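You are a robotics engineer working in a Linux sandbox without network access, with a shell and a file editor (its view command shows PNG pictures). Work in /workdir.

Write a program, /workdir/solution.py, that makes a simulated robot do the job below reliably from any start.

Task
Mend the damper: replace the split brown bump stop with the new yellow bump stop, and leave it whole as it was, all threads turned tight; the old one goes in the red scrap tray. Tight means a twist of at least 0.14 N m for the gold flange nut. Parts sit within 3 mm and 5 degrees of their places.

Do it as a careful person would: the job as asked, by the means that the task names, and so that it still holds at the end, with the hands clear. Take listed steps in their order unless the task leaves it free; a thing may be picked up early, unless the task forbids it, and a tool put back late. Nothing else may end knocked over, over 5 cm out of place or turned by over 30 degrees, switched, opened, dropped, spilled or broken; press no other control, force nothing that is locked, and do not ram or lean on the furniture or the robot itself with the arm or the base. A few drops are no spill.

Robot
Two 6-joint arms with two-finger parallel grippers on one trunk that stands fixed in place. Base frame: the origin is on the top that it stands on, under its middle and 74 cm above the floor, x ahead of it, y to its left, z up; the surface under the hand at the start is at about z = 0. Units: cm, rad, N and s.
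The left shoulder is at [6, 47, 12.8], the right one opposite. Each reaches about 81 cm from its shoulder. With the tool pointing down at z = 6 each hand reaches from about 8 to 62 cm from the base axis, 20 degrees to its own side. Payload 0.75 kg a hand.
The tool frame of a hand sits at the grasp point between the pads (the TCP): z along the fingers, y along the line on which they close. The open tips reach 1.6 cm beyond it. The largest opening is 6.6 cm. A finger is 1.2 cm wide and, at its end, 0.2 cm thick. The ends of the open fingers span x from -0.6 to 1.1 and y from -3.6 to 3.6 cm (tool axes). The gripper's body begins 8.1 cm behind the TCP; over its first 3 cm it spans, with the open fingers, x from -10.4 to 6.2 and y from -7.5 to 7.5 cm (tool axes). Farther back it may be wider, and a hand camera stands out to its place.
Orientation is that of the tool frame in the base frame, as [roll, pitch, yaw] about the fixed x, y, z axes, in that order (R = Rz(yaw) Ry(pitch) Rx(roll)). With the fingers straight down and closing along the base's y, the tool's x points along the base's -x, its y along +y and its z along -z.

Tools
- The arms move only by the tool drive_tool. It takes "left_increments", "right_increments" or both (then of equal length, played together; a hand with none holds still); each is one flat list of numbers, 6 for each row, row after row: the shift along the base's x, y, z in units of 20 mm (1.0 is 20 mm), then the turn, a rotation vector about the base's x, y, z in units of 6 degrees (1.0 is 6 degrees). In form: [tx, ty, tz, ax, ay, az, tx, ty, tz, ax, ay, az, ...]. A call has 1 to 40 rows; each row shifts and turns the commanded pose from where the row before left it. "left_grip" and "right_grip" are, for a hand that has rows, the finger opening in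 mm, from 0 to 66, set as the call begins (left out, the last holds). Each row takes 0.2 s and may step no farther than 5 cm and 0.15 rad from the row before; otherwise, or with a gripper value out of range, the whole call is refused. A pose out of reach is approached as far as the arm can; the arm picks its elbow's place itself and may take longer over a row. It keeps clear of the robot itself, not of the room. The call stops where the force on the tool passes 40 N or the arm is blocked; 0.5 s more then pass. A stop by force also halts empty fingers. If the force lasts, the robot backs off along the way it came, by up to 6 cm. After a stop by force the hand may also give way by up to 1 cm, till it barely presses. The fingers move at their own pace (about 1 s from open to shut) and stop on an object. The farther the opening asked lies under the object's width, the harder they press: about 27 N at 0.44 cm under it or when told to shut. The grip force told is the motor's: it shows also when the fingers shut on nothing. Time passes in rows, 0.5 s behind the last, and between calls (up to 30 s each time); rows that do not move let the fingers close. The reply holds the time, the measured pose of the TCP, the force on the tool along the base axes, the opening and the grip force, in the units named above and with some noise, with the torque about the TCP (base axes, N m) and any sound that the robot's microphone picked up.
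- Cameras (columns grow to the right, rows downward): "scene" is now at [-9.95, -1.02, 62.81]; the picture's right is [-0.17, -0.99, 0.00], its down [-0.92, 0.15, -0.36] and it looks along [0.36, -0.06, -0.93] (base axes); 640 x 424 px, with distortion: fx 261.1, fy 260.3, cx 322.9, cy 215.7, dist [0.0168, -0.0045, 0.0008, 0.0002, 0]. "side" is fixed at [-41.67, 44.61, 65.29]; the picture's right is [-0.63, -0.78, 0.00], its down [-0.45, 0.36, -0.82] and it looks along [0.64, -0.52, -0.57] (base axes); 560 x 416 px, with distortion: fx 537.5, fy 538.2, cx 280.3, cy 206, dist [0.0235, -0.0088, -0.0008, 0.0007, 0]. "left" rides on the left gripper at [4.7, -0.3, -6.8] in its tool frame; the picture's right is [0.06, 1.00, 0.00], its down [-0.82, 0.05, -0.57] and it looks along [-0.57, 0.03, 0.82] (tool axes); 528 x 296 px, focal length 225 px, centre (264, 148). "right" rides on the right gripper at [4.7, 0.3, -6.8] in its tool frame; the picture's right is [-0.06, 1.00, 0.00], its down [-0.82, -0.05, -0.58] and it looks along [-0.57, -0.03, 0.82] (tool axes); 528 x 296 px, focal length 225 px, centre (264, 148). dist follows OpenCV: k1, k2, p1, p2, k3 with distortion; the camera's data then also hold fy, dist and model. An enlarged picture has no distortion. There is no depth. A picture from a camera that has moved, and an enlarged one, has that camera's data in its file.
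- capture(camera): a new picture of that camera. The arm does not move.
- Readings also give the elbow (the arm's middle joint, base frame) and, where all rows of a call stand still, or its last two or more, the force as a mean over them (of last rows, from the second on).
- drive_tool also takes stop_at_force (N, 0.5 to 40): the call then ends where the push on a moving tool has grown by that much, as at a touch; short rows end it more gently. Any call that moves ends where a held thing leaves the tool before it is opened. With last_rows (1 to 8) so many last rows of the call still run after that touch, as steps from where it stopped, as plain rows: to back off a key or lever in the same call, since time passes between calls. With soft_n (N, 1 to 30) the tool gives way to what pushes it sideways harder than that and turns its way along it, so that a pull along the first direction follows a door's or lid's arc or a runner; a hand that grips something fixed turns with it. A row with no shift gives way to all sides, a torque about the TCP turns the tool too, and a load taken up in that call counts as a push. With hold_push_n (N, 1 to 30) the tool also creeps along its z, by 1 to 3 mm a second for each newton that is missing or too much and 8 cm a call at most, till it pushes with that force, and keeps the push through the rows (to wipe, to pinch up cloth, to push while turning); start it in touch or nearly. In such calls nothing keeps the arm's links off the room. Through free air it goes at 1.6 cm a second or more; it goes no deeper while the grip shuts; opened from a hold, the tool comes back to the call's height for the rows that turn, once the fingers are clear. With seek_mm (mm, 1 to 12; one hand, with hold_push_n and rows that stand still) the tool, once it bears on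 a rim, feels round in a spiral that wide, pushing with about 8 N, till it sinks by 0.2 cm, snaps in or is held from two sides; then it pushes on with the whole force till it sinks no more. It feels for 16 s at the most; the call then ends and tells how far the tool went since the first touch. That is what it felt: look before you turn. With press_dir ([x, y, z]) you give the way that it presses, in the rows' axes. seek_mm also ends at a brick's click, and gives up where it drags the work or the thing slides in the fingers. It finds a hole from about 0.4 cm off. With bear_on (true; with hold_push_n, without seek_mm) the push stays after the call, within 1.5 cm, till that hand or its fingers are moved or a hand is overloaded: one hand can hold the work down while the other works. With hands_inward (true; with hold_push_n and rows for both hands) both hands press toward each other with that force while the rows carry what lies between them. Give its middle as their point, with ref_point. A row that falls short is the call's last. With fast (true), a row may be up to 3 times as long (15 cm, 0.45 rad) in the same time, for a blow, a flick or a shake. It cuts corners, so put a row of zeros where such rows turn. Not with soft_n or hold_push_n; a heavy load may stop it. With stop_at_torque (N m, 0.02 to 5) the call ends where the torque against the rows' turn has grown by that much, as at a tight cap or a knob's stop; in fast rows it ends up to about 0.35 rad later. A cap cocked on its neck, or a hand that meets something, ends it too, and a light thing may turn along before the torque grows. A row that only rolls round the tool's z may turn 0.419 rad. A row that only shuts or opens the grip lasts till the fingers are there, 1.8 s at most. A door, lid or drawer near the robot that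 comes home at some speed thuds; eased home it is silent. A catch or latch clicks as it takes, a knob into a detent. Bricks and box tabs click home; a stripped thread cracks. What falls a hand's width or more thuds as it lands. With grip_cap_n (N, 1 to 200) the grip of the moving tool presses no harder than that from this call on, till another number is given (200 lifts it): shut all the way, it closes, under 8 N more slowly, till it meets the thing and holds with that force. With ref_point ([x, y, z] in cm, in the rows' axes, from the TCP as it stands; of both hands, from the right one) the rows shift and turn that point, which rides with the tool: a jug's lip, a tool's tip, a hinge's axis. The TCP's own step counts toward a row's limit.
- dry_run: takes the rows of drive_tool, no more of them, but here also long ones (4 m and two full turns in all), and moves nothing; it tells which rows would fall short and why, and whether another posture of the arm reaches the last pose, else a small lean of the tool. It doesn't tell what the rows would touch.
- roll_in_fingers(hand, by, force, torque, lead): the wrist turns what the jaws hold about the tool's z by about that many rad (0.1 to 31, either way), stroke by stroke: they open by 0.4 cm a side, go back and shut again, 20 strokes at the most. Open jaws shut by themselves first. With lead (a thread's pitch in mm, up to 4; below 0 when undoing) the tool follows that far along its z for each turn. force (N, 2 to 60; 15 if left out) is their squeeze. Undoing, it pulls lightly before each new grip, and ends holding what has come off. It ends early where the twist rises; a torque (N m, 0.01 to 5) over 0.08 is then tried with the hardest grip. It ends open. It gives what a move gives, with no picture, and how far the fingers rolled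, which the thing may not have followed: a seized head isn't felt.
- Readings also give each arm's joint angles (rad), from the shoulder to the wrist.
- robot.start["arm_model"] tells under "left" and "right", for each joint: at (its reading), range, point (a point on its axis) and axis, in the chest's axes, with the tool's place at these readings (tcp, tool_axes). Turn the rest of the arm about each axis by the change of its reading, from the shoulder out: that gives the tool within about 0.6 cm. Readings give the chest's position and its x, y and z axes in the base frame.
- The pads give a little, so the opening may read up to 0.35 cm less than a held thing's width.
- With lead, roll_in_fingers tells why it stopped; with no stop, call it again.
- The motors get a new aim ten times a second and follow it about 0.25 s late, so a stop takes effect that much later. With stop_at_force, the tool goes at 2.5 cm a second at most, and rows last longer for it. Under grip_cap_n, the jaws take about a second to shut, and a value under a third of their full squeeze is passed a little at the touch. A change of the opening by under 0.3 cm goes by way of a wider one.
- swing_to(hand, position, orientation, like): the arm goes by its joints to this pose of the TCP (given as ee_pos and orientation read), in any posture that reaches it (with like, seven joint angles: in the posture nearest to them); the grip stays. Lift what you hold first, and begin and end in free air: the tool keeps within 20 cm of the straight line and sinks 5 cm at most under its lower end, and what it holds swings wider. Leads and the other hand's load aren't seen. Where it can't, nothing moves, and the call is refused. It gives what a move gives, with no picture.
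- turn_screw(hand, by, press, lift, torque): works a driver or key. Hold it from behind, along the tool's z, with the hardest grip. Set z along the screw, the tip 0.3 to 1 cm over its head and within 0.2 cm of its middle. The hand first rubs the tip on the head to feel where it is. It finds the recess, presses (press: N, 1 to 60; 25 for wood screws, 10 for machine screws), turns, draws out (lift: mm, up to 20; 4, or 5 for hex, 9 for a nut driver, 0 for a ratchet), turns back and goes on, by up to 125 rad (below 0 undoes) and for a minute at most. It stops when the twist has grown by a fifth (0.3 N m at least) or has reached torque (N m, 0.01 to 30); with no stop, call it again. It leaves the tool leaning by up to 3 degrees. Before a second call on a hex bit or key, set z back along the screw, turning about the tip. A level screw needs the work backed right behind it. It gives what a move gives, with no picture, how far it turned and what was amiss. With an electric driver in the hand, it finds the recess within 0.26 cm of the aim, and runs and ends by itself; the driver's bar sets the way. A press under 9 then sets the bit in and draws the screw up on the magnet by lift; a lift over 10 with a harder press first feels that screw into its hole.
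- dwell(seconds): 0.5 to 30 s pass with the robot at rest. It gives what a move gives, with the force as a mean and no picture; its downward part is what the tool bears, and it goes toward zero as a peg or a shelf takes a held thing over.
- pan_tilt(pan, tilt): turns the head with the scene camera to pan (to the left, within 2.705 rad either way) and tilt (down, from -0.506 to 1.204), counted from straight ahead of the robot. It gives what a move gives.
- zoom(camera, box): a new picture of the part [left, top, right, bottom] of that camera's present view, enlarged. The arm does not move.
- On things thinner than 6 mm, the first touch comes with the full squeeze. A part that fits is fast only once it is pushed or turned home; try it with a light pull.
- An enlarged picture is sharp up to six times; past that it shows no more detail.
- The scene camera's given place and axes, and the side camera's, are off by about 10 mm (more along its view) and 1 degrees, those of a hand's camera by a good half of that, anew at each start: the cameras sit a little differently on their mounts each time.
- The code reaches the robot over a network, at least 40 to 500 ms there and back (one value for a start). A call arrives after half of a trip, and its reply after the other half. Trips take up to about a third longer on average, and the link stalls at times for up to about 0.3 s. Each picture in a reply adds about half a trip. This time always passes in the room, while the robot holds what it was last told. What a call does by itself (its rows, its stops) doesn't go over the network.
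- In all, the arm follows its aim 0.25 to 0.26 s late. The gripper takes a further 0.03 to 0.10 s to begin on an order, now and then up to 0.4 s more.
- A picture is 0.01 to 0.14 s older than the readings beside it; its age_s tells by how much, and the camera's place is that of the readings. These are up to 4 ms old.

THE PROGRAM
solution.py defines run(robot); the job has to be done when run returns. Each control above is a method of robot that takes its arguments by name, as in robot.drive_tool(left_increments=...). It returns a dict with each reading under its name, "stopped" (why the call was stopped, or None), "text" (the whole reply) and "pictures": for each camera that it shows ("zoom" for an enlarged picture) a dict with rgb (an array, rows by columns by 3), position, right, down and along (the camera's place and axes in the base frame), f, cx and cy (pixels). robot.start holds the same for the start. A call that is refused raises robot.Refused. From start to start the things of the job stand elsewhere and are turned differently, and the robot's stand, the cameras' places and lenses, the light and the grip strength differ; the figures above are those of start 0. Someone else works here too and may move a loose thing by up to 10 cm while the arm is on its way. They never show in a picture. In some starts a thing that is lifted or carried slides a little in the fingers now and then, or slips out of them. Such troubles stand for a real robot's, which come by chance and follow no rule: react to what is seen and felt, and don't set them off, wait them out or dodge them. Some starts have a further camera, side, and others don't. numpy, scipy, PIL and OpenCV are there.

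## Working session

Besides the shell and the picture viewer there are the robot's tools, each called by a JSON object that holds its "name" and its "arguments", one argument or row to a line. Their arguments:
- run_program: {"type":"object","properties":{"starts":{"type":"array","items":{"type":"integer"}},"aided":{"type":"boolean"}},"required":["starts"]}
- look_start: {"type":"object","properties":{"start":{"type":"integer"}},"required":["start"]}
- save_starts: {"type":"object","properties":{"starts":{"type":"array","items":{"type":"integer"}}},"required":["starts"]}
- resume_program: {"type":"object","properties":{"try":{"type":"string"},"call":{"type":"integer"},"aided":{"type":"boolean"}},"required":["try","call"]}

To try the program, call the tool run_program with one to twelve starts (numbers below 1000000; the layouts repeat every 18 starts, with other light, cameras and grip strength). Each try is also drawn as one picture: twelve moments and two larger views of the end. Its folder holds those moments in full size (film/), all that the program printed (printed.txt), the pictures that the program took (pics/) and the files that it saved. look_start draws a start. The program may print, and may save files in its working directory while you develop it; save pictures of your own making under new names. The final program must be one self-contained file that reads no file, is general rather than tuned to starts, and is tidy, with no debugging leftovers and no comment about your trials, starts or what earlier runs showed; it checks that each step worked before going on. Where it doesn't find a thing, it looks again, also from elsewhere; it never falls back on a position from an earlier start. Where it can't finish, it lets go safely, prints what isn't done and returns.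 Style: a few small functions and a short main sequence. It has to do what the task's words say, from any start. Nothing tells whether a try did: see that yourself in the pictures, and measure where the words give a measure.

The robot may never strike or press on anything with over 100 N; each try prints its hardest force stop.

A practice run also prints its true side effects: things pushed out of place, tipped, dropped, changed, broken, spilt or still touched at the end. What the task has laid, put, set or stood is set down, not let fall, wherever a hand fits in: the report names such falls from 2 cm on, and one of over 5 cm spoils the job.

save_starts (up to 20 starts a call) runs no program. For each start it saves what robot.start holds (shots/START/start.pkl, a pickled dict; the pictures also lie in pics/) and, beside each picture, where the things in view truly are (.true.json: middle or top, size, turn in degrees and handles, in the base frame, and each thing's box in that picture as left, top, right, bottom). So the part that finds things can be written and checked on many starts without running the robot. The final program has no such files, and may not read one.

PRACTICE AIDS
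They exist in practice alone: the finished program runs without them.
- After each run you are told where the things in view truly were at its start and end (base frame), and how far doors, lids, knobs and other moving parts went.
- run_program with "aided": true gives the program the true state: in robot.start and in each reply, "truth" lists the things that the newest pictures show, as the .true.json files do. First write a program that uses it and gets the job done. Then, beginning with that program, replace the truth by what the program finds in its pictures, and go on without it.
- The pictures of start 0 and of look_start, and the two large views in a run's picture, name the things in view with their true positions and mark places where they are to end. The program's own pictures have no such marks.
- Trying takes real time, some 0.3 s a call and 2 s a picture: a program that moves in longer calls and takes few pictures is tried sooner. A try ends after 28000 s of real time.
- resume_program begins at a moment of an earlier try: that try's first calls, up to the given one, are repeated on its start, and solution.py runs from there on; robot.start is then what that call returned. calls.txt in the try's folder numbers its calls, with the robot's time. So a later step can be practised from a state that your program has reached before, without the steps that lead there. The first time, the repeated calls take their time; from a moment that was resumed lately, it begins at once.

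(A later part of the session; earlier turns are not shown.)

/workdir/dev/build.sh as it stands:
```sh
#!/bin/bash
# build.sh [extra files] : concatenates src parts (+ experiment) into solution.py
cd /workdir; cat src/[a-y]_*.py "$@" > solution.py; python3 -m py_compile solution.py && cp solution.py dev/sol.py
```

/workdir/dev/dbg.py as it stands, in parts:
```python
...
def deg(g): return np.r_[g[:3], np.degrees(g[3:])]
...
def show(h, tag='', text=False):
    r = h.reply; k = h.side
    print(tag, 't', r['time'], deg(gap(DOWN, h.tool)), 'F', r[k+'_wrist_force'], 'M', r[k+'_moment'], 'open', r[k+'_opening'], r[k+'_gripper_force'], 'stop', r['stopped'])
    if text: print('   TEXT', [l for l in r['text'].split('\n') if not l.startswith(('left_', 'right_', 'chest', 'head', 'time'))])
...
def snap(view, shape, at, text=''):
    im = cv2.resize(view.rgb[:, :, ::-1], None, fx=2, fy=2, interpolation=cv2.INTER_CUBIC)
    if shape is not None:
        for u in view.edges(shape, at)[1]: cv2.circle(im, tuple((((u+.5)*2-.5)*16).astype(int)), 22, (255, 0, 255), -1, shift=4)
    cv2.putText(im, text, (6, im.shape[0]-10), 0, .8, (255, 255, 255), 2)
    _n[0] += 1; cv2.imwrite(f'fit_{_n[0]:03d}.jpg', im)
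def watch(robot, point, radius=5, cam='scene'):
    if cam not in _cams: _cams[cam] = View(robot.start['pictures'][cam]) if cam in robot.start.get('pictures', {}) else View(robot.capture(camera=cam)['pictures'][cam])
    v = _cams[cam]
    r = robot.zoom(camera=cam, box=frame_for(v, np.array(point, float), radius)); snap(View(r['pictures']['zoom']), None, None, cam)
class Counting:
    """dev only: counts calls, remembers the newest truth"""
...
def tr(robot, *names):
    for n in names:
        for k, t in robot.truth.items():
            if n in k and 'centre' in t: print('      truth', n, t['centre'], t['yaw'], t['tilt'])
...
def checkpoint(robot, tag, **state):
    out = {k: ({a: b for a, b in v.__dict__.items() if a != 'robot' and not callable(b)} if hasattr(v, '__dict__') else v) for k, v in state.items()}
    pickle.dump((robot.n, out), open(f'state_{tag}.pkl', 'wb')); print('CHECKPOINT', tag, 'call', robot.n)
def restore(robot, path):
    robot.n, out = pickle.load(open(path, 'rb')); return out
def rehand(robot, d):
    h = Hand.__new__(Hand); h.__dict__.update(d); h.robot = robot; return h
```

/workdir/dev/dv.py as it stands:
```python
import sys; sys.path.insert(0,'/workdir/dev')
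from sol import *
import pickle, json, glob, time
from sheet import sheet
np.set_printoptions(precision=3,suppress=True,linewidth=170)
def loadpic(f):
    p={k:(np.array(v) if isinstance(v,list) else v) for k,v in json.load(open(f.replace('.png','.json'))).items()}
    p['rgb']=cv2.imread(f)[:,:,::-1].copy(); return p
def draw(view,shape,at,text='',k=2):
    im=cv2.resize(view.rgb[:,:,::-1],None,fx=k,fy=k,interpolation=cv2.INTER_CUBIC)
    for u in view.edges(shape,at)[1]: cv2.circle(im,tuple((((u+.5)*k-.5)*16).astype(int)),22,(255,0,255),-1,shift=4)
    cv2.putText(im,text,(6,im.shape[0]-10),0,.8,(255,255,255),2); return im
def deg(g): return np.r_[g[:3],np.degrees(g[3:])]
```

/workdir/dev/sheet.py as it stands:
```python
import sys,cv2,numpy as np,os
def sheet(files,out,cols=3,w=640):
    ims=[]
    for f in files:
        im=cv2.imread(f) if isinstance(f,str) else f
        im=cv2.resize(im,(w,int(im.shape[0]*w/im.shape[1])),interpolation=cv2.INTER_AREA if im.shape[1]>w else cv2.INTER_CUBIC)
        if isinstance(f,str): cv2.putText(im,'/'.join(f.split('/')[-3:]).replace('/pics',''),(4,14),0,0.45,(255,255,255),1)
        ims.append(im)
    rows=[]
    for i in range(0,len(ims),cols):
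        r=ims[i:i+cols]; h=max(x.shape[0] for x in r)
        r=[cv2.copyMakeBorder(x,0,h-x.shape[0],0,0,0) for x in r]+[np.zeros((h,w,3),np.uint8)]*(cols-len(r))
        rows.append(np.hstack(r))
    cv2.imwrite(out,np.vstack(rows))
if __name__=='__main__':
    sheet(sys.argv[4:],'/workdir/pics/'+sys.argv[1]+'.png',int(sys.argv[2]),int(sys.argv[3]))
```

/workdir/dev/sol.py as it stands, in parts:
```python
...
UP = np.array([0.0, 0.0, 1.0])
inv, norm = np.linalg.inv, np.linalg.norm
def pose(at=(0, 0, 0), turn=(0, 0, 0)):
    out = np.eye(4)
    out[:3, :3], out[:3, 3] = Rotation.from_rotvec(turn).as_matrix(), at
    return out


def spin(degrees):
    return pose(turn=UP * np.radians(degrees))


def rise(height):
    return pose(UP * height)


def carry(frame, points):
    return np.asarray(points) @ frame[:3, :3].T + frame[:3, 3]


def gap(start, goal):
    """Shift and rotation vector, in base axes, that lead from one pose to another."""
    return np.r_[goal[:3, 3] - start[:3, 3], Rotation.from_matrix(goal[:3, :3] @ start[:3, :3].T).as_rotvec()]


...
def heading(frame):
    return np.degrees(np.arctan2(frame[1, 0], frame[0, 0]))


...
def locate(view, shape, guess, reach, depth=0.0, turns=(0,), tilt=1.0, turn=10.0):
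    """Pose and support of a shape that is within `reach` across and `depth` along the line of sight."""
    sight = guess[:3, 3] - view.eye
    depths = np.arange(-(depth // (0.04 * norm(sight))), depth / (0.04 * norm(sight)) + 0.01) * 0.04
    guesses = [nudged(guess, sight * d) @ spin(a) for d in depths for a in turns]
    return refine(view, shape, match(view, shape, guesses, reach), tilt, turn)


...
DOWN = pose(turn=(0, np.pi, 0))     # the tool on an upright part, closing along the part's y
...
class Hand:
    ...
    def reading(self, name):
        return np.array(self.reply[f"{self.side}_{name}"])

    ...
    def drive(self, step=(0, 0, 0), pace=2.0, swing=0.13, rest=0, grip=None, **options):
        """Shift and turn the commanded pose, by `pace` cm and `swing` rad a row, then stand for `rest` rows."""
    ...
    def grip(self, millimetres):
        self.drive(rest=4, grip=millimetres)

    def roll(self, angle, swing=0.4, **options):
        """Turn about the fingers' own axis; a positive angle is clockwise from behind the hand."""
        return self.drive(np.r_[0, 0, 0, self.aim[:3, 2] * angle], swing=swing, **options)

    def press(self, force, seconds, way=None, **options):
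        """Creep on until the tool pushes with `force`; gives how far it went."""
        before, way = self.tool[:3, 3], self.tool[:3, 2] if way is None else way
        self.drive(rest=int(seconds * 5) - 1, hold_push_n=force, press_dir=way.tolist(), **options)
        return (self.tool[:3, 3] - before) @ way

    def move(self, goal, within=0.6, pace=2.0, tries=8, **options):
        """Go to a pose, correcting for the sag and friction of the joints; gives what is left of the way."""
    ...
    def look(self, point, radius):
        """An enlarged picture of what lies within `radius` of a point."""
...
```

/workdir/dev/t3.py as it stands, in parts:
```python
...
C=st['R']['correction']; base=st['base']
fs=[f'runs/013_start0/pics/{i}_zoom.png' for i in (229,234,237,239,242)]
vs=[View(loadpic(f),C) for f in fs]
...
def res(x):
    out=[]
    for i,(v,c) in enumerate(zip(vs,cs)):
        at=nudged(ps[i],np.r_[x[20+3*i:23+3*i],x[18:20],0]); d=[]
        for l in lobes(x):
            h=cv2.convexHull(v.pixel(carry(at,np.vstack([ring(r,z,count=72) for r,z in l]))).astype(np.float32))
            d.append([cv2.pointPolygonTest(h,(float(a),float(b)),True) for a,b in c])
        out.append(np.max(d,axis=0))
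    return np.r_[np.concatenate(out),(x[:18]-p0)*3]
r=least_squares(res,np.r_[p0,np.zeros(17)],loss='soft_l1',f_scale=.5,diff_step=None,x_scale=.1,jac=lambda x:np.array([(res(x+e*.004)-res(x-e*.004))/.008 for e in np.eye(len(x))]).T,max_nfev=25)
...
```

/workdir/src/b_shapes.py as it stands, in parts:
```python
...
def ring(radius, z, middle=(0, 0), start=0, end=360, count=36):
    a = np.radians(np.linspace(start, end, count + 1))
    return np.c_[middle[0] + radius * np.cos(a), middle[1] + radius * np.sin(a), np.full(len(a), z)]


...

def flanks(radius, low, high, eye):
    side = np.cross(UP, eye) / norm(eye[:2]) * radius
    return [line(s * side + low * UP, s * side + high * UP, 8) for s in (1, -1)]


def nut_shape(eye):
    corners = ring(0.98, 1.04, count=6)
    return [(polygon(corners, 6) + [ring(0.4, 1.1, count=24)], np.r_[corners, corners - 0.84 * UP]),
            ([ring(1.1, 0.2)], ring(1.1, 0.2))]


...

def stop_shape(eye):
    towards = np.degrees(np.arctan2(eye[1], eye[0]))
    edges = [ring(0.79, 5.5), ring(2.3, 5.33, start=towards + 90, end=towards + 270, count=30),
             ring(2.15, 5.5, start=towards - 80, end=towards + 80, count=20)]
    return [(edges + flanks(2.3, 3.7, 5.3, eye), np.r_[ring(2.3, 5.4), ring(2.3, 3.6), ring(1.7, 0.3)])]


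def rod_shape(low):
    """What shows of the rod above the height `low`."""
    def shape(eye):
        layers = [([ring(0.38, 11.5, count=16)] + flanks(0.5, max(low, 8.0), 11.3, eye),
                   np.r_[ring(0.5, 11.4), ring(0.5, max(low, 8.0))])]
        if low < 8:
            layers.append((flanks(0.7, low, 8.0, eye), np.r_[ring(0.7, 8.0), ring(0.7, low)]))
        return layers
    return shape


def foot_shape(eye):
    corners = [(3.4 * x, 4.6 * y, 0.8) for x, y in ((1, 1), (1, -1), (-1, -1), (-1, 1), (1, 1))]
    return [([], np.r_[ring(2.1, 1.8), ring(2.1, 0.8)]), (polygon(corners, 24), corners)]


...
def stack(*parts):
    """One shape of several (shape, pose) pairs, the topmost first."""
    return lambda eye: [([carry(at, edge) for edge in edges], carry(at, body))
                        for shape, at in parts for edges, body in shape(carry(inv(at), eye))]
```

View /workdir/pics/a.png

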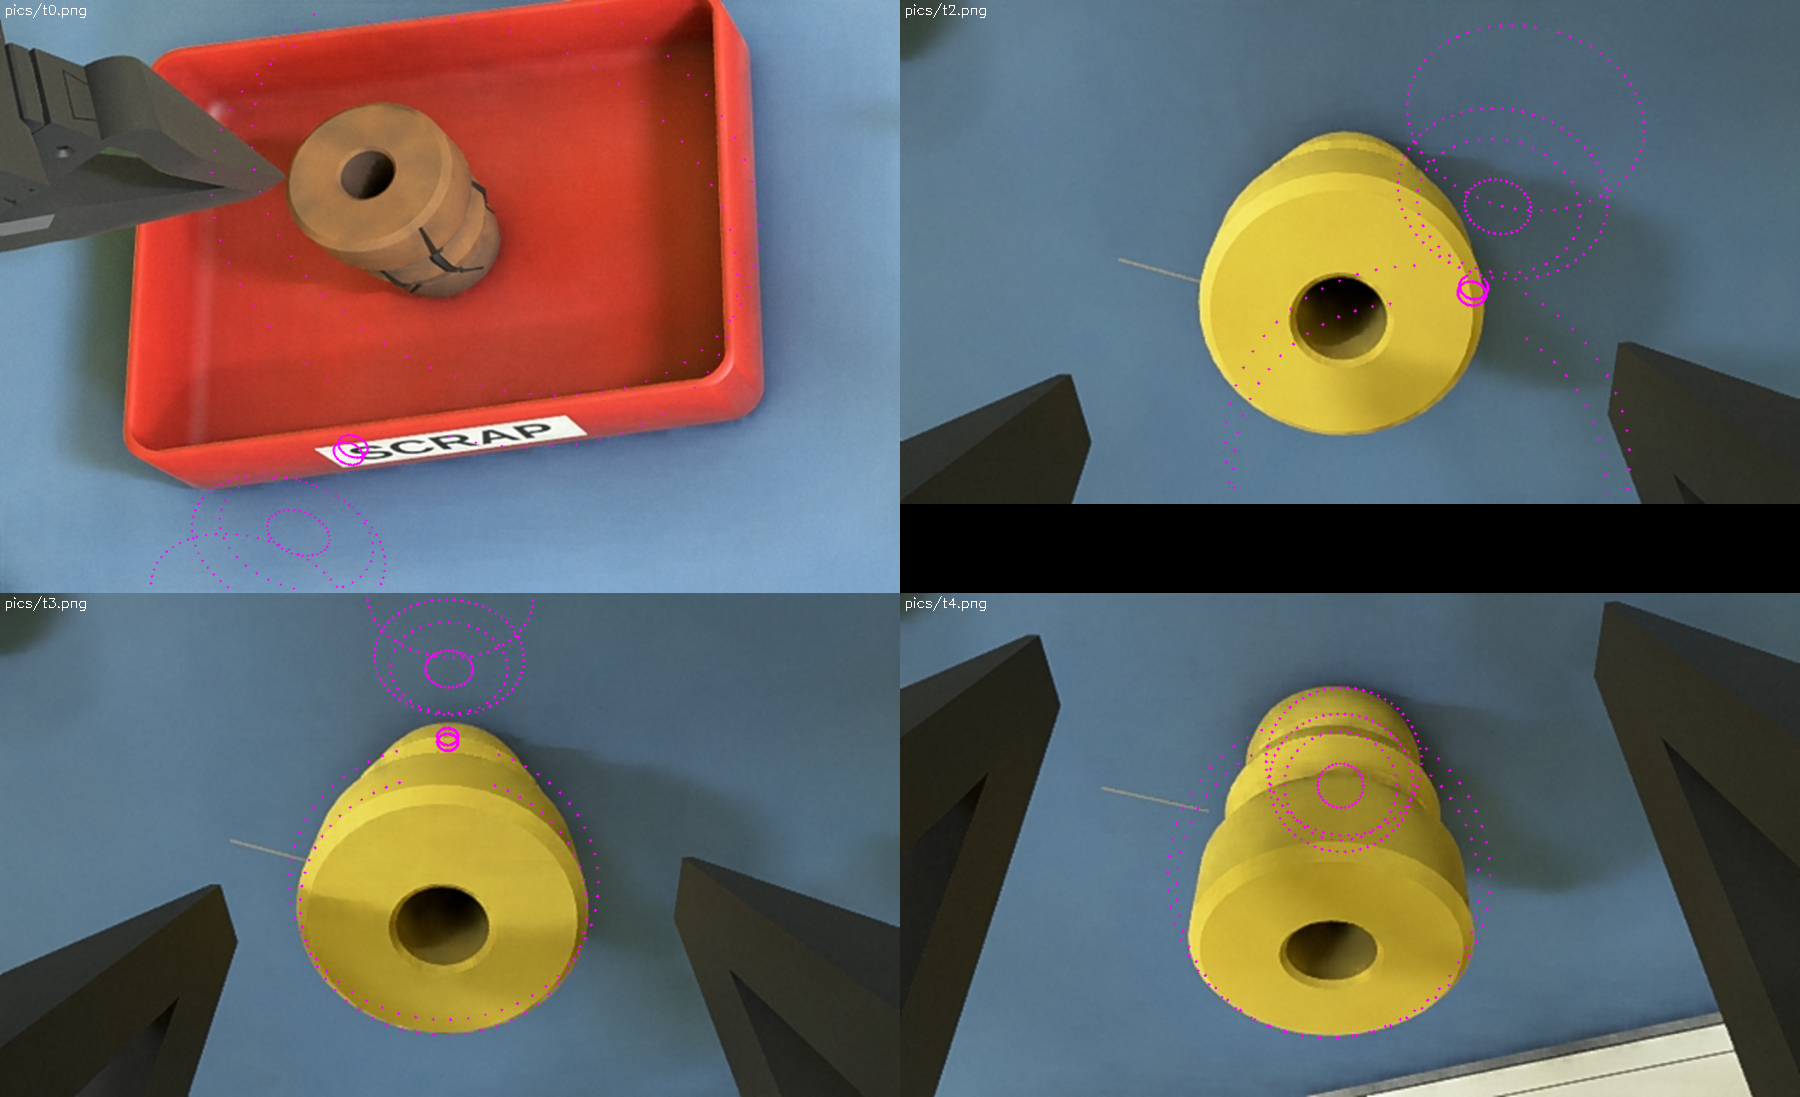

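```bash
cd /workdir && sed -i 's/(229,234,237,239,242)/(234,237,239,242,245)/; s/(x\[:18\]-p0)\*3\]/(x[:18]-p0)*3,x[18:20]*100]/' dev/t3.py && python3 dev/t3.py; python3 dev/sheet.py a 2 800 pics/t0.png pics/t2.png pics/t3.png pics/t4.png
```

```text
[[[2.15, 5.5], [2.3, 5.34], [2.3, 3.96], [1.8, 3.2]], [[1.7, 3.1], [2.06, 2.43], [2.06, 2.24], [1.5, 1.7]], [[1.4, 1.6], [1.77, 1.1], [1.77, 0.32], [1.4, 0.0]]] [-0.087 -1.323] [[ 0.37  -0.01  -0.518]
 [-0.005  0.033  0.158]
 [ 0.009  0.033  0.102]
 [ 0.186  0.019 -0.107]
 [ 0.08   0.05   0.006]] 0.14268276930795828
[ 25.295 -19.003  -0.009]
[ 25.245 -19.107  -0.043]
[ 25.33  -19.212  -0.094]
[ 25.244 -19.491  -0.116]
[ 25.359 -19.277  -0.08 ]
```

View /workdir/pics/a.png

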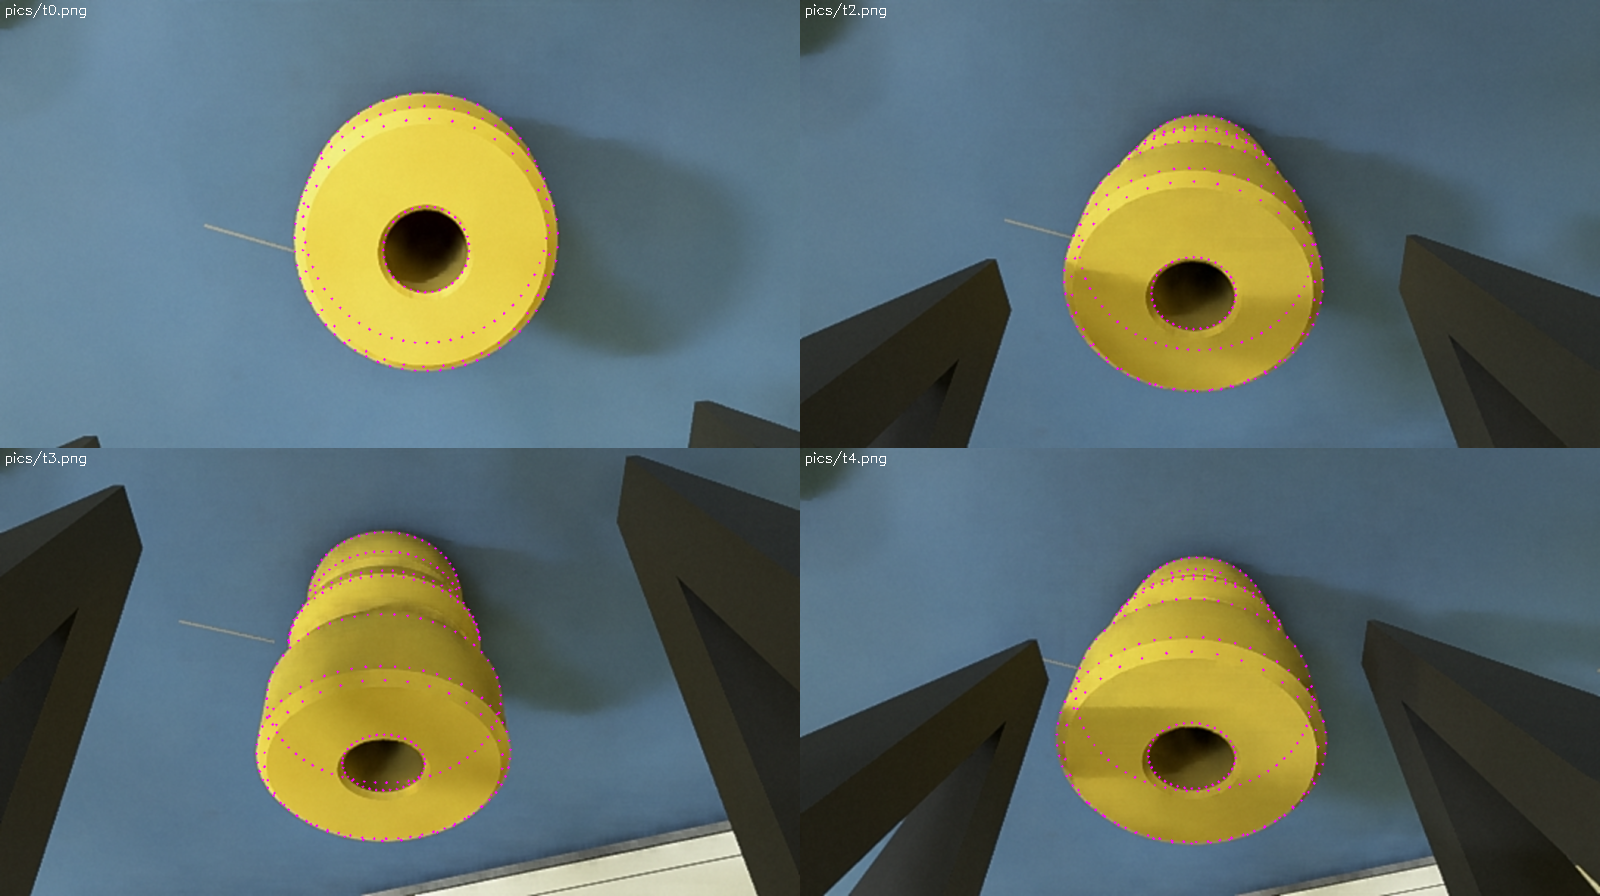

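```bash
cd /workdir && python3 - <<'E'
s=open('src/b_shapes.py').read()
a=s.index('def flanks('); b=s.index('def nut_shape')
s=s[:a]+'''def turned(*profile):
    """The body of a round thing, from (radius, z) pairs."""
    return np.vstack([ring(radius, z, count=48) for radius, z in profile])


def outline(body, eye, count=48):
    """The silhouette of a convex body, as a line that lies on it."""
    sight = body.mean(axis=0) - eye
    axes = np.linalg.svd(sight[None])[2][1:]
    flat = (body - eye) @ axes.T / ((body - eye) @ sight)[:, None] * 1000
    order = cv2.convexHull(flat.astype(np.float32), returnPoints=False)[:, 0]
    order = np.r_[order, order[0]]
    along = np.r_[0, np.cumsum(norm(np.diff(flat[order], axis=0), axis=1))]
    return np.array([np.interp(np.linspace(0, along[-1], count + 1), along, c) for c in body[order].T]).T


'''+s[b:]
a=s.index('def stop_shape('); b=s.index('def foot_shape')
s=s[:a]+'''def stop_shape(eye):
    lobes = [turned((2.1, 5.5), (2.3, 5.3), (2.3, 3.9), (1.8, 3.2)),
             turned((1.7, 3.0), (2.06, 2.4), (2.06, 2.2), (1.5, 1.7)),
             turned((1.4, 1.6), (1.77, 1.05), (1.77, 0.3), (1.4, 0.0))]
    layers = [([outline(lobe, eye, 72)], lobe) for lobe in lobes]
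    if eye[2] < 0:
        return [([ring(0.75, 0.08)], ring(0.75, 0.08))] + layers[::-1]
    return [([ring(0.75, 5.42)], ring(0.75, 5.42))] * int(eye[2] > 6) + layers


def rod_shape(low):
    """What shows of the rod above the height `low`."""
    bodies = [turned((0.38, 11.5), (0.5, 11.35), (0.5, max(low, 8.0))), turned((0.7, 8.0), (0.7, low))]
    return lambda eye: [([outline(body, eye, 32)], body) for body in bodies[:1 + (low < 8)]]


'''+s[b:]
open('src/b_shapes.py','w').write(s)
E
cat > dev/e11.py <<'E'
def rel(R, at):
    m = inv(at) @ R.tool
    return np.r_[m[:3, 3], np.degrees(m[:2, 2])]
def run(robot):
    robot = Counting(robot); st = restore(robot, '/workdir/runs/013_start0/state_ins.pkl')
    R, L = rehand(robot, st['R']), rehand(robot, st['L']); S = dict(base=st['base']); I = np.eye(4)
    def sight(shape, part, held, tilt):
        base = S['base']
        v = R.look(carry(base, [0, 0, 6]), 7)
        if part: v.screens += [carry(R.tool @ held, body) for _, body in part(np.ones(3) * 9)]
        b, s = locate(v, shape, base, 1, .5, tilt=tilt, turn=3); snap(v, shape, b); print(' sight', round(s, 2), deg(gap(base, b)), 'part', deg(gap(b, R.tool @ held))); S['base'] = b
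    def weigh(shape, hold, r):
        guess = R.tool @ inv(DOWN) @ rise(-hold)
        v = R.look(carry(guess, [0, 0, 1]), r); n, s = locate(v, shape, guess, .6, .6, tilt=2, turn=5); snap(v, shape, n); print('held', deg(gap(guess, n)), s)
        return inv(R.tool) @ n
    def fetch(shape, at, hold, r):
        for h, reach in ((8, 2), (3.5, 1), (1.5, .6)):
            R.move(at @ rise(h + hold) @ DOWN, .3, pace=1.5)
            v = R.look(carry(at, [0, 0, 1]), r); a, s = locate(v, shape, at, reach, reach / 2, tilt=1, turn=10); print(h, round(s, 2), deg(gap(at, a))); at = a
        R.move(at @ rise(hold) @ DOWN, .1, pace=1); R.grip(0); show(R, 'grip')
        R.move(at @ rise(hold + 14) @ DOWN, .8)
    bare = stack((rod_shape(1.8), I), (foot_shape, I))
    weigh(stop_shape, 4.3, 4.5)
    for j in range(5):
        d = R.press(6, 2, -UP, soft_n=1); print('pressed', d); show(R, 'pressed', True); sight(bare, stop_shape, st['held'], .3)
        if d < .1: break
    R.grip(66); R.move(S['base'] @ rise(15) @ DOWN); tr(robot, 'yellow')
    R.move(st['mount'] @ rise(15) @ DOWN, 1); fetch(mount_shape, st['mount'], 2.6, 6)
    shape = stack((rod_shape(7.3), I), (stop_shape, rise(1.8)), (foot_shape, I))
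    R.move(S['base'] @ pose([2, 0, 13.5 + 2.6]) @ DOWN, .4); held = weigh(mount_shape, 2.6, 5); sight(shape, mount_shape, held, 2)
    for k in range(2):
        R.move(S['base'] @ pose([0, 0, 12.2]) @ inv(held), .08, pace=1); sight(shape, mount_shape, held, .3); tr(robot, 'mount')
    checkpoint(robot, 'mount', R=R, L=L, base=S['base'], held=held, nut=st['nut'])
    for j in range(4):
        d = R.press(6, 2, -UP); print('pressed', d); show(R, 'pressed', True); sight(shape, mount_shape, held, .3); tr(robot, 'mount')
        if d < .1: break
    R.grip(66); R.move(S['base'] @ rise(15) @ DOWN); tr(robot, 'mount')
    R.move(st['nut'] @ rise(15) @ DOWN, 1, grip=30); fetch(nut_shape, st['nut'], 1.95, 3)
    shape = stack((rod_shape(10.4), I), (mount_shape, rise(8)), (foot_shape, I))
    R.move(S['base'] @ pose([0, 0, 14 + 1.95]) @ DOWN, .4); held = weigh(nut_shape, 1.95, 2.5); sight(shape, nut_shape, held, 2)
    R.roll(-2.9 - R.wrist); yaw = heading(inv(S['base']) @ R.tool @ held)
    for k in range(3):
        R.move(S['base'] @ rise(12.1) @ spin(yaw) @ inv(held), .08, pace=1); sight(shape, nut_shape, held, 1); tr(robot, 'nut')
    checkpoint(robot, 'nut', R=R, L=L, base=S['base'], held=held)
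    d = R.press(4, 2, -UP); print('pressed', d); show(R, 'pressed', True); sight(shape, nut_shape, held, .3); tr(robot, 'nut')
    R.roll(2.9 - R.wrist, hold_push_n=3); show(R, 'rolled', True); sight(shape, nut_shape, held, 1); tr(robot, 'nut')
    checkpoint(robot, 'started', R=R, L=L, base=S['base'], held=held)
E
dev/build.sh dev/dbg.py dev/e11.py
```

```text
(no output)
```

{"name": "resume_program", "arguments": {
  "try": "runs/013_start0",
  "call": 225,
  "aided": true
}}

```text
start 0: the program crashed; ended at 322 s after 29 calls; force stops 0; side effects: none; picture: runs/014_start0/film.png
truly, at the start (base frame, cm): yellow bump stop middle [25.5, -19.5, 2.8], turned -28.0 degrees; top mount middle [18.0, 0.0, 9.2], turned -90.0 degrees; gold flange nut middle [18.0, 0.0, 10.9], turned -90.0 degrees; split brown bump stop middle [18.0, 0.0, 4.6], turned -90.0 degrees; scrap top [19.5, 24.0, 0.4], turned -90.0 degrees; leaflet middle [45.5, -11.2, 13.3], turned -74.0 degrees; red scrap tray middle [19.5, 24.0, 1.8], turned -90.0 degrees
truly, at the end (base frame, cm): yellow bump stop middle [18.0, 0.0, 4.6], turned -32.0 degrees; top mount middle [19.6, -16.2, 1.2], turned -81.0 degrees; gold flange nut middle [11.8, -27.4, 0.6], turned -90.0 degrees; split brown bump stop middle [19.8, 24.8, 3.2], turned -91.0 degrees; scrap top [19.6, 23.9, 0.4], turned -90.0 degrees; leaflet middle [45.5, -11.2, 13.3], turned -74.0 degrees; red scrap tray middle [19.6, 23.9, 1.8], turned -90.0 degrees; carton of spacers middle [50.5, 52.0, 2.1], turned -83.0 degrees
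 0.02] open 4.48 27.1 stop None
   TEXT ["right joints allow a turn about the tool's z of: [1.571, -4.363]"]
 sight 0.98 [ 0.05 -0.04  0.    0.01  0.   -0.12] part [ 0.14 -0.23  9.37  0.23 -0.04 -0.04]
pressed 2.34
pressed t 289.0 [17.76  0.16 11.16  1.32  0.83 -3.02] F [1.1, 3.4, 1.6] M [-0.11, -0.01, -0.01] open 4.48 27.0 stop None
   TEXT ["right joints allow a turn about the tool's z of: [1.571, -4.363]"]
 sight 1.0 [ 0.05 -0.05  0.01 -0.    0.   -0.03] part [ 0.09 -0.15  7.02  1.25 -0.27 -0.14]
pressed 2.25
pressed t 291.9 [17.79  0.18  8.91  2.    0.75 -3.14] F [0.4, 0.1, 6.6] M [-0.26, 0.08, 0.01] open 4.48 27.1 stop None
   TEXT ["right joints allow a turn about the tool's z of: [1.571, -4.363]"]
 sight 1.0 [ 0.05 -0.06 -0.01 -0.    0.   -0.13] part [ 0.08 -0.02  4.79  1.93 -0.37 -0.14]
pressed 0.10999999999999943
pressed t 294.8 [17.78  0.19  8.8   2.    0.75 -3.14] F [-0.6, -0.4, 7.0] M [-0.27, 0.09, 0.02] open 4.48 27.0 stop None
   TEXT ["right joints allow a turn about the tool's z of: [1.571, -4.363]"]
 sight 1.0 [-0.02  0.01  0.03 -0.    0.01 -0.03] part [ 0.08 -0.02  4.65  1.93 -0.37 -0.11]
pressed 0.1800000000000015
pressed t 297.7 [17.79  0.19  8.62  2.12  0.75 -3.08] F [-1.7, -1.1, 7.9] M [-0.34, 0.08, -0.01] open 4.48 27.0 stop None
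   TEXT ["right joints allow a turn about the tool's z of: [1.571, -4.363]"]
 sight 1.0 [-0.01  0.01  0.01 -0.   -0.01 -0.05] part [ 0.11 -0.02  4.46  2.05 -0.37  0.  ]
      truth yellow [18.0, 0.0, 4.6] -32.0 0
8 1.0 [-0.05  0.08 -0.01  0.08 -0.05  0.11]
3.5 1.0 [ 0.03 -0.15  0.    0.   -0.   -0.11]
1.5 1.0 [ 0.03 -0.08  0.03 -0.11  0.07 -0.17]
grip t 316.6 [ 18.59 -30.2    2.5    1.    -0.43  -3.3 ] F [0.0, 0.0, 0.7] M [0.11, -0.02, -0.01] open 4.76 27.2 stop None
Traceback (most recent call last):
  File "solution.py", line 422, in run
    R.move(S['base'] @ pose([2, 0, 13.5 + 2.6]) @ DOWN, .4); held = weigh(mount_shape, 2.6, 5); sight(shape, mount_shape, held, 2)
    ~~~~~~^^^^^^^^^^^^^^^^^^^^^^^^^^^^^^^^^^^^^^^^^^^^^^^^^
  File "solution.py", line 322, in move
    raise Trouble(f"the {self.side} hand was stopped: {self.reply['stopped']}")
<run_path>.Trouble: the right hand was stopped: stopped in row 14 (right hand): the held thing left the tool; the commanded pose is now the measured one
```

```bash
cd /workdir
python3 - <<'E'
s=open('dev/e11.py').read()
a=s.index("    bare = stack("); b=s.index("    shape = stack((rod_shape(7.3)")
s=s[:a]+'''    robot.n = 254; R.reply = L.reply = robot.start; R.aim = R.tool
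    m = st['mount'].copy(); m[:2, 3] = 19.4, -16; R.grip(66)
    R.move(m @ rise(15) @ DOWN, 1); fetch(mount_shape, m @ spin(9), 2.6, 6)
'''+s[b:]
s=s.replace('''        d = R.press(6, 2, -UP); print('pressed', d); show(R, 'pressed', True); sight(shape, mount_shape, held, .3); tr(robot, 'mount')
        if d < .1: break''','''        z = (inv(S['base']) @ R.tool @ held)[2, 3]
        R.drive(gap(R.tool, S['base'] @ rise(z) @ inv(held)), rest=7, hold_push_n=6, press_dir=[0, 0, -1]); show(R, 'pressed'); sight(shape, mount_shape, held, .3); tr(robot, 'mount')''')
open('dev/e11.py','w').write(s)
E
dev/build.sh dev/dbg.py dev/e11.py; tail -2 runs/014_start0/calls.txt
```

```text
253 318.8 s drive_tool
254 322.1 s drive_tool
```

{"name": "resume_program", "arguments": {
  "try": "runs/014_start0",
  "call": 254,
  "aided": true
}}

```text
start 0: the program ran to its end; ended at 425 s after 98 calls; force stops 0; side effects: dp nut is still touched; picture: runs/015_start0/film.png
truly, at the start (base frame, cm): yellow bump stop middle [25.5, -19.5, 2.8], turned -28.0 degrees; top mount middle [18.0, 0.0, 9.2], turned -90.0 degrees; gold flange nut middle [18.0, 0.0, 10.9], turned -90.0 degrees; split brown bump stop middle [18.0, 0.0, 4.6], turned -90.0 degrees; scrap top [19.5, 24.0, 0.4], turned -90.0 degrees; leaflet middle [45.5, -11.2, 13.3], turned -74.0 degrees; red scrap tray middle [19.5, 24.0, 1.8], turned -90.0 degrees
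truly, at the end (base frame, cm): yellow bump stop middle [18.0, 0.0, 4.6], turned -32.0 degrees; top mount middle [25.7, 1.0, 1.2], turned -103.0 degrees; gold flange nut middle [18.2, 0.6, 12.2], turned -179.0 degrees; split brown bump stop middle [19.8, 24.8, 3.2], turned -91.0 degrees; scrap top [19.6, 23.9, 0.4], turned -90.0 degrees; red scrap tray middle [19.6, 23.9, 1.8], turned -90.0 degrees; leaflet middle [45.6, -11.2, 13.3], turned -74.0 degrees; carton of spacers middle [50.5, 52.0, 2.1], turned -83.0 degrees
19  0.18  0.13]
      truth mount [25.7, 1.0, 1.2] -103.0 180
pressed t 366.3 [17.78  0.55 12.86  0.89  0.03 -3.41] F [-0.4, -2.2, 4.4] M [0.1, 0.04, 0.02] open 0.0 21.7 stop None
 sight 0.92 [ 0.02 -0.02  0.02 -0.   -0.07  0.08] part [-0.12 -0.1   9.66  0.33 -0.22 -0.01]
      truth mount [25.7, 1.0, 1.2] -103.0 180
pressed t 368.8 [17.78  0.55 12.86  0.67  0.21 -3.42] F [-1.7, -5.2, 7.1] M [0.06, -0.01, -0.04] open 0.0 21.5 stop None
 sight 0.93 [-0.01 -0.03  0.   -0.01 -0.06 -0.08] part [-0.12 -0.09  9.66  0.12  0.02  0.07]
      truth mount [25.7, 1.0, 1.2] -103.0 180
pressed t 371.3 [17.78  0.55 12.86  0.73  0.21 -3.3 ] F [-0.6, -1.1, 7.1] M [0.0, -0.03, -0.04] open 0.0 21.2 stop None
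 sight 0.93 [ 0.    0.    0.01 -0.01 -0.04  0.05] part [-0.12 -0.09  9.65  0.19  0.05  0.14]
      truth mount [25.7, 1.0, 1.2] -103.0 180
      truth mount [25.7, 1.0, 1.2] -103.0 180
8 0.86 [-0.1   0.08  0.02  0.02 -0.02 -0.28]
3.5 0.81 [ 0.09 -0.15 -0.1  -0.    0.07 -0.41]
1.5 0.82 [ 0.06 -0.04  0.01 -0.08  0.02  0.58]
grip t 387.8 [ 11.55 -27.13   1.91   1.09   0.77  -3.31] F [-0.1, 0.8, 5.6] M [0.01, 0.02, 0.01] open 1.62 26.7 stop None
held [ 0.03  0.01 -0.1  -0.08  0.47 -0.28] 0.7142857142857143
 sight 0.36 [-0.03  0.06 -0.   -0.12  0.72 -0.1 ] part [ 0.34 -0.52 13.93 -0.08 -0.4  -0.09]
 sight 0.5 [-0.14  0.89 -0.29  0.11  2.12 -1.51] part [   0.32   -1.07   12.77   -3.21    0.89 -114.53]
      truth nut [18.1, 0.0, 12.8] 154.0 1
 sight 0.5 [-0.11  0.03 -0.42 -0.06  0.86  0.92] part [   0.67   -0.3    12.39   -6.8     1.2  -117.34]
      truth nut [18.3, 0.8, 12.0] 152.0 2
 sight 0.49 [-0.07 -0.16 -0.6  -0.33 -0.22  0.3 ] part [   0.94   -0.03   12.73   -6.98    1.73 -116.19]
      truth nut [18.5, 0.9, 11.8] 154.0 6
CHECKPOINT nut call 348
pressed 0.0
pressed t 420.5 [  18.28    1.11   13.24   -4.04    2.65 -119.21] F [0.3, -2.2, 5.4] M [0.03, -0.06, 0.03] open 1.62 27.1 stop None
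   TEXT ["right joints allow a turn about the tool's z of: [5.934, 0.0]"]
 sight 0.44 [ 0.05  0.12  0.32  0.03 -0.03  0.29] part [   0.82   -0.29   12.41   -7.39    1.52 -116.42]
      truth nut [18.5, 0.8, 11.8] 154.0 7
rolled t 424.4 [ 18.01   0.91  13.61  -3.55   2.94 -92.02] F [-1.3, -4.6, -1.7] M [0.14, -0.02, 0.02] open 1.62 27.2 stop None
   TEXT ["right joints allow a turn about the tool's z of: [0.0, -5.934]"]
 sight 0.55 [ 0.08  0.28  0.86  0.16 -1.25  0.27] part [  0.48  -0.79  11.92  -5.46   2.27 -89.59]
      truth nut [18.2, 0.6, 12.2] -179.0 4
CHECKPOINT started call 352
```

```bash
cd /workdir && head -16 runs/015_start0/printed.txt; cd runs/015_start0;  python3 ../../dev/sheet.py a 3 600 fit_00[1-6].jpg
```

```text
8 0.0 [ 1.34  0.5   2.33  0.07  0.04 -3.32]
3.5 0.0 [ 1.02  0.06  0.88 -0.04 -0.03  0.36]
1.5 0.0 [ 0.9   0.15 -0.08  0.    0.01 -0.24]
grip t 342.3 [ 22.69 -15.3    5.67   1.14  -0.77   3.02] F [0.5, 0.9, -1.4] M [-0.11, -0.01, 0.02] open 0.0 20.6 stop None
held [-0.27 -0.22 -0.85  0.47 -0.15  0.68] 0.14102564102564102
 sight 0.87 [ 0.01  0.1   0.1   0.17 -0.13 -0.06] part [ 1.9  -0.55 12.61  0.33 -0.19  0.81]
 sight 0.96 [ 0.01 -0.11 -0.1   0.06 -0.1   0.09] part [ 0.13 -0.06 12.22 -0.12  0.05  0.21]
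      truth mount [25.7, 1.0, 1.2] -103.0 180
 sight 0.97 [-0.01  0.01 -0.03  0.04 -0.08 -0.05] part [ 0.06 -0.32 12.49  0.07  0.12  0.08]
      truth mount [25.7, 1.0, 1.2] -103.0 180
CHECKPOINT mount call 295
pressed t 363.8 [17.99  0.57 13.46  0.74  0.49 -3.36] F [0.6, 1.2, 1.6] M [-0.16, 0.02, -0.01] open 0.0 21.3 stop None
 sight 0.94 [ 0.03 -0.01  0.01  0.   -0.07 -0.05] part [ 0.09 -0.12 10.28  0.19  0.18  0.13]
      truth mount [25.7, 1.0, 1.2] -103.0 180
pressed t 366.3 [17.78  0.55 12.86  0.89  0.03 -3.41] F [-0.4, -2.2, 4.4] M [0.1, 0.04, 0.02] open 0.0 21.7 stop None
 sight 0.92 [ 0.02 -0.02  0.02 -0.   -0.07  0.08] part [-0.12 -0.1   9.66  0.33 -0.22 -0.01]
```

View /workdir/pics/a.png

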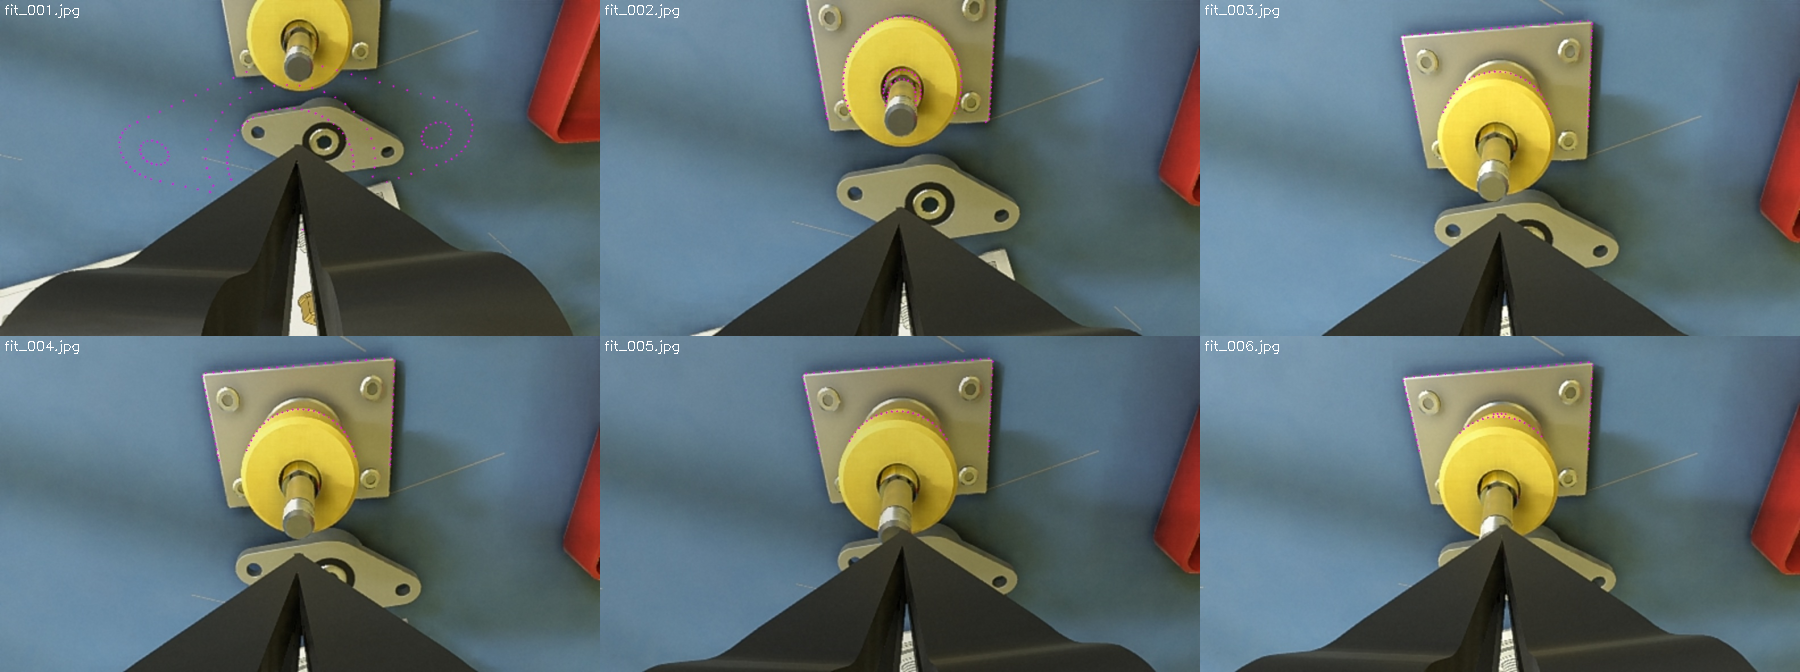

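```bash
cd /workdir
python3 - <<'E'
s=open('dev/e11.py').read()
s=s.replace("013_start0/state_ins.pkl","010_start0/state_mount.pkl")
a=s.index("    robot.n = 254"); b=s.index("    R.grip(66); R.move(S['base'] @ rise(15)")
s=s[:a]+s[b:]
s=s.replace("R.grip(66); R.move(S['base'] @ rise(15)","R.move(S['base'] @ rise(16)")
s+='''    base = S['base']; nut = inv(base) @ R.tool @ held; nut = rise(nut[2, 3]) @ spin(heading(nut))
    rest = stack((mount_shape, rise(8)), (foot_shape, np.eye(4)))
    for k in range(6):
        R.grip(28)
        now = heading(inv(base @ nut) @ R.tool @ inv(DOWN))
        want = now - np.degrees(-2.9 - R.wrist); yaw = np.floor(want / 60) * 60
        R.roll(np.radians(now - yaw))
        for i in range(3):
            e = R.move(base @ nut @ spin(yaw) @ rise(1.95) @ DOWN, .12, pace=1, tries=6)
            v = R.look(carry(base, [0, 0, 9]), 5.5)
            n, s2 = locate(v, nut_shape, base @ nut, .4, .4, turns=(-20, -10, 0, 10, 20, 30), tilt=.3)
            v.screens.append(carry(n, ring(1.1, .2)))
            v.screens.append(carry(n, ring(1.1, 1.1)))
            base, s1 = locate(v, rest, base, .5, 0, tilt=1, turn=2)
            m = inv(base) @ n; nut = rise(m[2, 3]) @ spin(heading(m))
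            print(k, 'err', round(e, 2), 'nut', m[:3, 3], round(heading(m), 1), round(s1, 2), round(s2, 2), 'tool', rel(R, base @ nut), 'q7', R.wrist, R.reply['time'])
            if norm(gap(R.tool, base @ nut @ spin(yaw) @ rise(1.95) @ DOWN)[:3]) < .2: break
        R.grip(0)
        checkpoint(robot, f's{k}', R=R, L=L, base=base, nut=nut)
        w = R.wrist; R.roll(2.9 - R.wrist, stop_at_torque=.1); show(R, 'rolled', R.reply['stopped']); a = R.wrist - w; print(a)
        nut = nut @ spin(-np.degrees(a)) @ rise(-a / 2 / np.pi * .15)
        if R.reply['stopped']: break
    checkpoint(robot, 'end', R=R, L=L, base=base, nut=nut)
'''
open('dev/e12.py','w').write(s)
E
dev/build.sh dev/dbg.py dev/e12.py
```

```text
(no output)
```

{"name": "resume_program", "arguments": {
  "try": "runs/010_start0",
  "call": 113,
  "aided": true
}}

```text
start 0: the program ran to its end; ended at 279 s after 82 calls; force stops 0; side effects: dp nut is still touched; picture: runs/016_start0/film.png
truly, at the start (base frame, cm): yellow bump stop middle [25.5, -19.5, 2.8], turned -28.0 degrees; top mount middle [18.0, 0.0, 9.2], turned -90.0 degrees; gold flange nut middle [18.0, 0.0, 10.9], turned -90.0 degrees; split brown bump stop middle [18.0, 0.0, 4.6], turned -90.0 degrees; scrap top [19.5, 24.0, 0.4], turned -90.0 degrees; leaflet middle [45.5, -11.2, 13.3], turned -74.0 degrees; red scrap tray middle [19.5, 24.0, 1.8], turned -90.0 degrees
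truly, at the end (base frame, cm): yellow bump stop middle [25.5, -19.5, 2.8], turned -28.0 degrees; top mount middle [18.0, 0.0, 9.2], turned -90.0 degrees; gold flange nut middle [18.0, 0.0, 11.0], turned -177.0 degrees; split brown bump stop middle [18.0, 0.0, 4.6], turned -90.0 degrees; scrap top [19.5, 24.0, 0.4], turned -90.0 degrees; red scrap tray middle [19.5, 24.0, 1.8], turned -90.0 degrees; leaflet middle [45.5, -11.2, 13.3], turned -74.0 degrees; carton of spacers middle [50.5, 52.0, 2.1], turned -83.0 degrees
2
 sight 0.9 [-0.01  0.01  0.01 -0.01  0.03 -0.05] part [   0.18   -0.3    12.1    -2.18    2.24 -115.83]
      truth nut [17.8, 0.0, 12.6] 154.0 2
CHECKPOINT nut call 145
pressed 0.7100000000000009
pressed t 195.7 [  17.76    0.37   13.04   -0.57    1.64 -118.8 ] F [0.1, 0.7, 5.5] M [-0.21, 0.01, 0.0] open 1.62 26.8 stop None
   TEXT ["right joints allow a turn about the tool's z of: [5.934, -0.175]"]
 sight 0.92 [ 0.02 -0.   -0.01  0.03  0.01  0.04] part [   0.38   -0.32   11.39   -1.31    2.77 -116.08]
      truth nut [18.0, 0.0, 11.9] 154.0 0
rolled t 199.6 [ 17.7    0.4   12.89   0.66   1.87 -90.6 ] F [1.8, 1.0, -1.0] M [-0.05, 0.05, 0.01] open 1.62 26.8 stop None
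   TEXT ["right joints allow a turn about the tool's z of: [0.0, -5.934]"]
 sight 0.97 [ 0.02 -0.08  0.07 -0.26  0.02 -0.1 ] part [  0.34  -0.17  11.17  -0.07   2.47 -87.78]
      truth nut [18.0, 0.0, 11.7] -177.0 0
CHECKPOINT started call 149
0 err 0.09 nut [ 0.03  0.01 11.24] -68.6 0.96 0.88 tool [ 0.    0.02  2.01  0.01 -0.32] q7 -2.332 206.0
CHECKPOINT s0 call 154
rolled t 211.7 [ 17.69   0.26  12.85   0.29   1.42 -90.09] F [0.1, -2.8, 0.8] M [0.09, -0.05, -0.02] open 1.79 27.0 stop None
5.224
1 err 0.15 nut [ 0.03  0.04 11.13] -9.3 0.97 0.9 tool [0.12 0.07 1.99 0.33 0.04] q7 -2.681 222.0
CHECKPOINT s1 call 165
rolled t 227.6 [ 17.65   0.47  13.05   1.5    1.92 -89.8 ] F [0.5, 3.7, -5.3] M [-0.01, 0.03, 0.05] open 1.62 27.0 stop None
5.568
2 err 0.17 nut [ 0.06  0.04 11.03] 33.3 0.95 0.9 tool [-0.03  0.06  1.77 -0.37 -0.18] q7 -2.327 237.0
CHECKPOINT s2 call 175
rolled t 243.0 [ 17.69   0.41  12.51   0.75   1.96 -90.48] F [0.9, 0.7, -0.2] M [-0.08, 0.09, 0.0] open 1.62 27.5 stop None
5.224
3 err 0.15 nut [ 0.09  0.05 10.95] 92.8 0.97 0.87 tool [ 0.09 -0.02  2.05  0.26 -0.  ] q7 -2.37 250.7
CHECKPOINT s3 call 183
rolled t 256.5 [ 17.69   0.34  12.65   1.19   1.78 -90.09] F [-0.9, -2.0, -1.0] M [0.09, -0.07, 0.04] open 1.62 27.4 stop None
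5.253
4 err 0.05 nut [ 0.11  0.05 10.85] 152.1 0.94 0.92 tool [ 0.    0.08  1.95 -0.15 -0.12] q7 -2.325 262.6
CHECKPOINT s4 call 189
rolled t 268.2 [ 17.7    0.32  12.38   0.88   1.65 -90.09] F [-1.8, -5.8, 0.1] M [0.11, -0.09, 0.04] open 1.62 26.9 stop None
5.2219999999999995
5 err 0.08 nut [ 0.1   0.07 10.74] -147.4 0.95 0.93 tool [ 0.02 -0.    1.99  0.01  0.14] q7 -2.347 273.4
CHECKPOINT s5 call 194
rolled t 279.2 [ 17.71   0.29  12.41   0.97   1.56 -90.21] F [-1.0, -5.7, 0.2] M [0.08, 0.0, 0.01] open 1.62 27.3 stop None
5.243
CHECKPOINT end call 195
```

```bash
cd /workdir
cat > dev/e13.py <<'E'
def run(robot):
    robot = Counting(robot); st = restore(robot, '/workdir/runs/016_start0/state_end.pkl')
    R, L = rehand(robot, st['R']), rehand(robot, st['L']); base, nut = st['base'], st['nut']
    R.grip(28); R.roll(-np.radians(300)); R.grip(0); show(R, 'grip')
    checkpoint(robot, 'tight', R=R, L=L, base=base, nut=nut)
    for k in range(60):
        R.roll(.07, rest=3); m = R.reading('moment')[2]; print(k, R.wrist, m, R.opening, R.reading('gripper_force'), R.reply['stopped'], [l for l in R.reply['text'].split('\n') if 'sound' in l or 'hear' in l])
        if m > .24: break
    watch(robot, base[:3, 3] + UP * 10, 4, 'side'); tr(robot, 'nut', 'mount')
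E
dev/build.sh dev/dbg.py dev/e13.py
```

```text
(no output)
```

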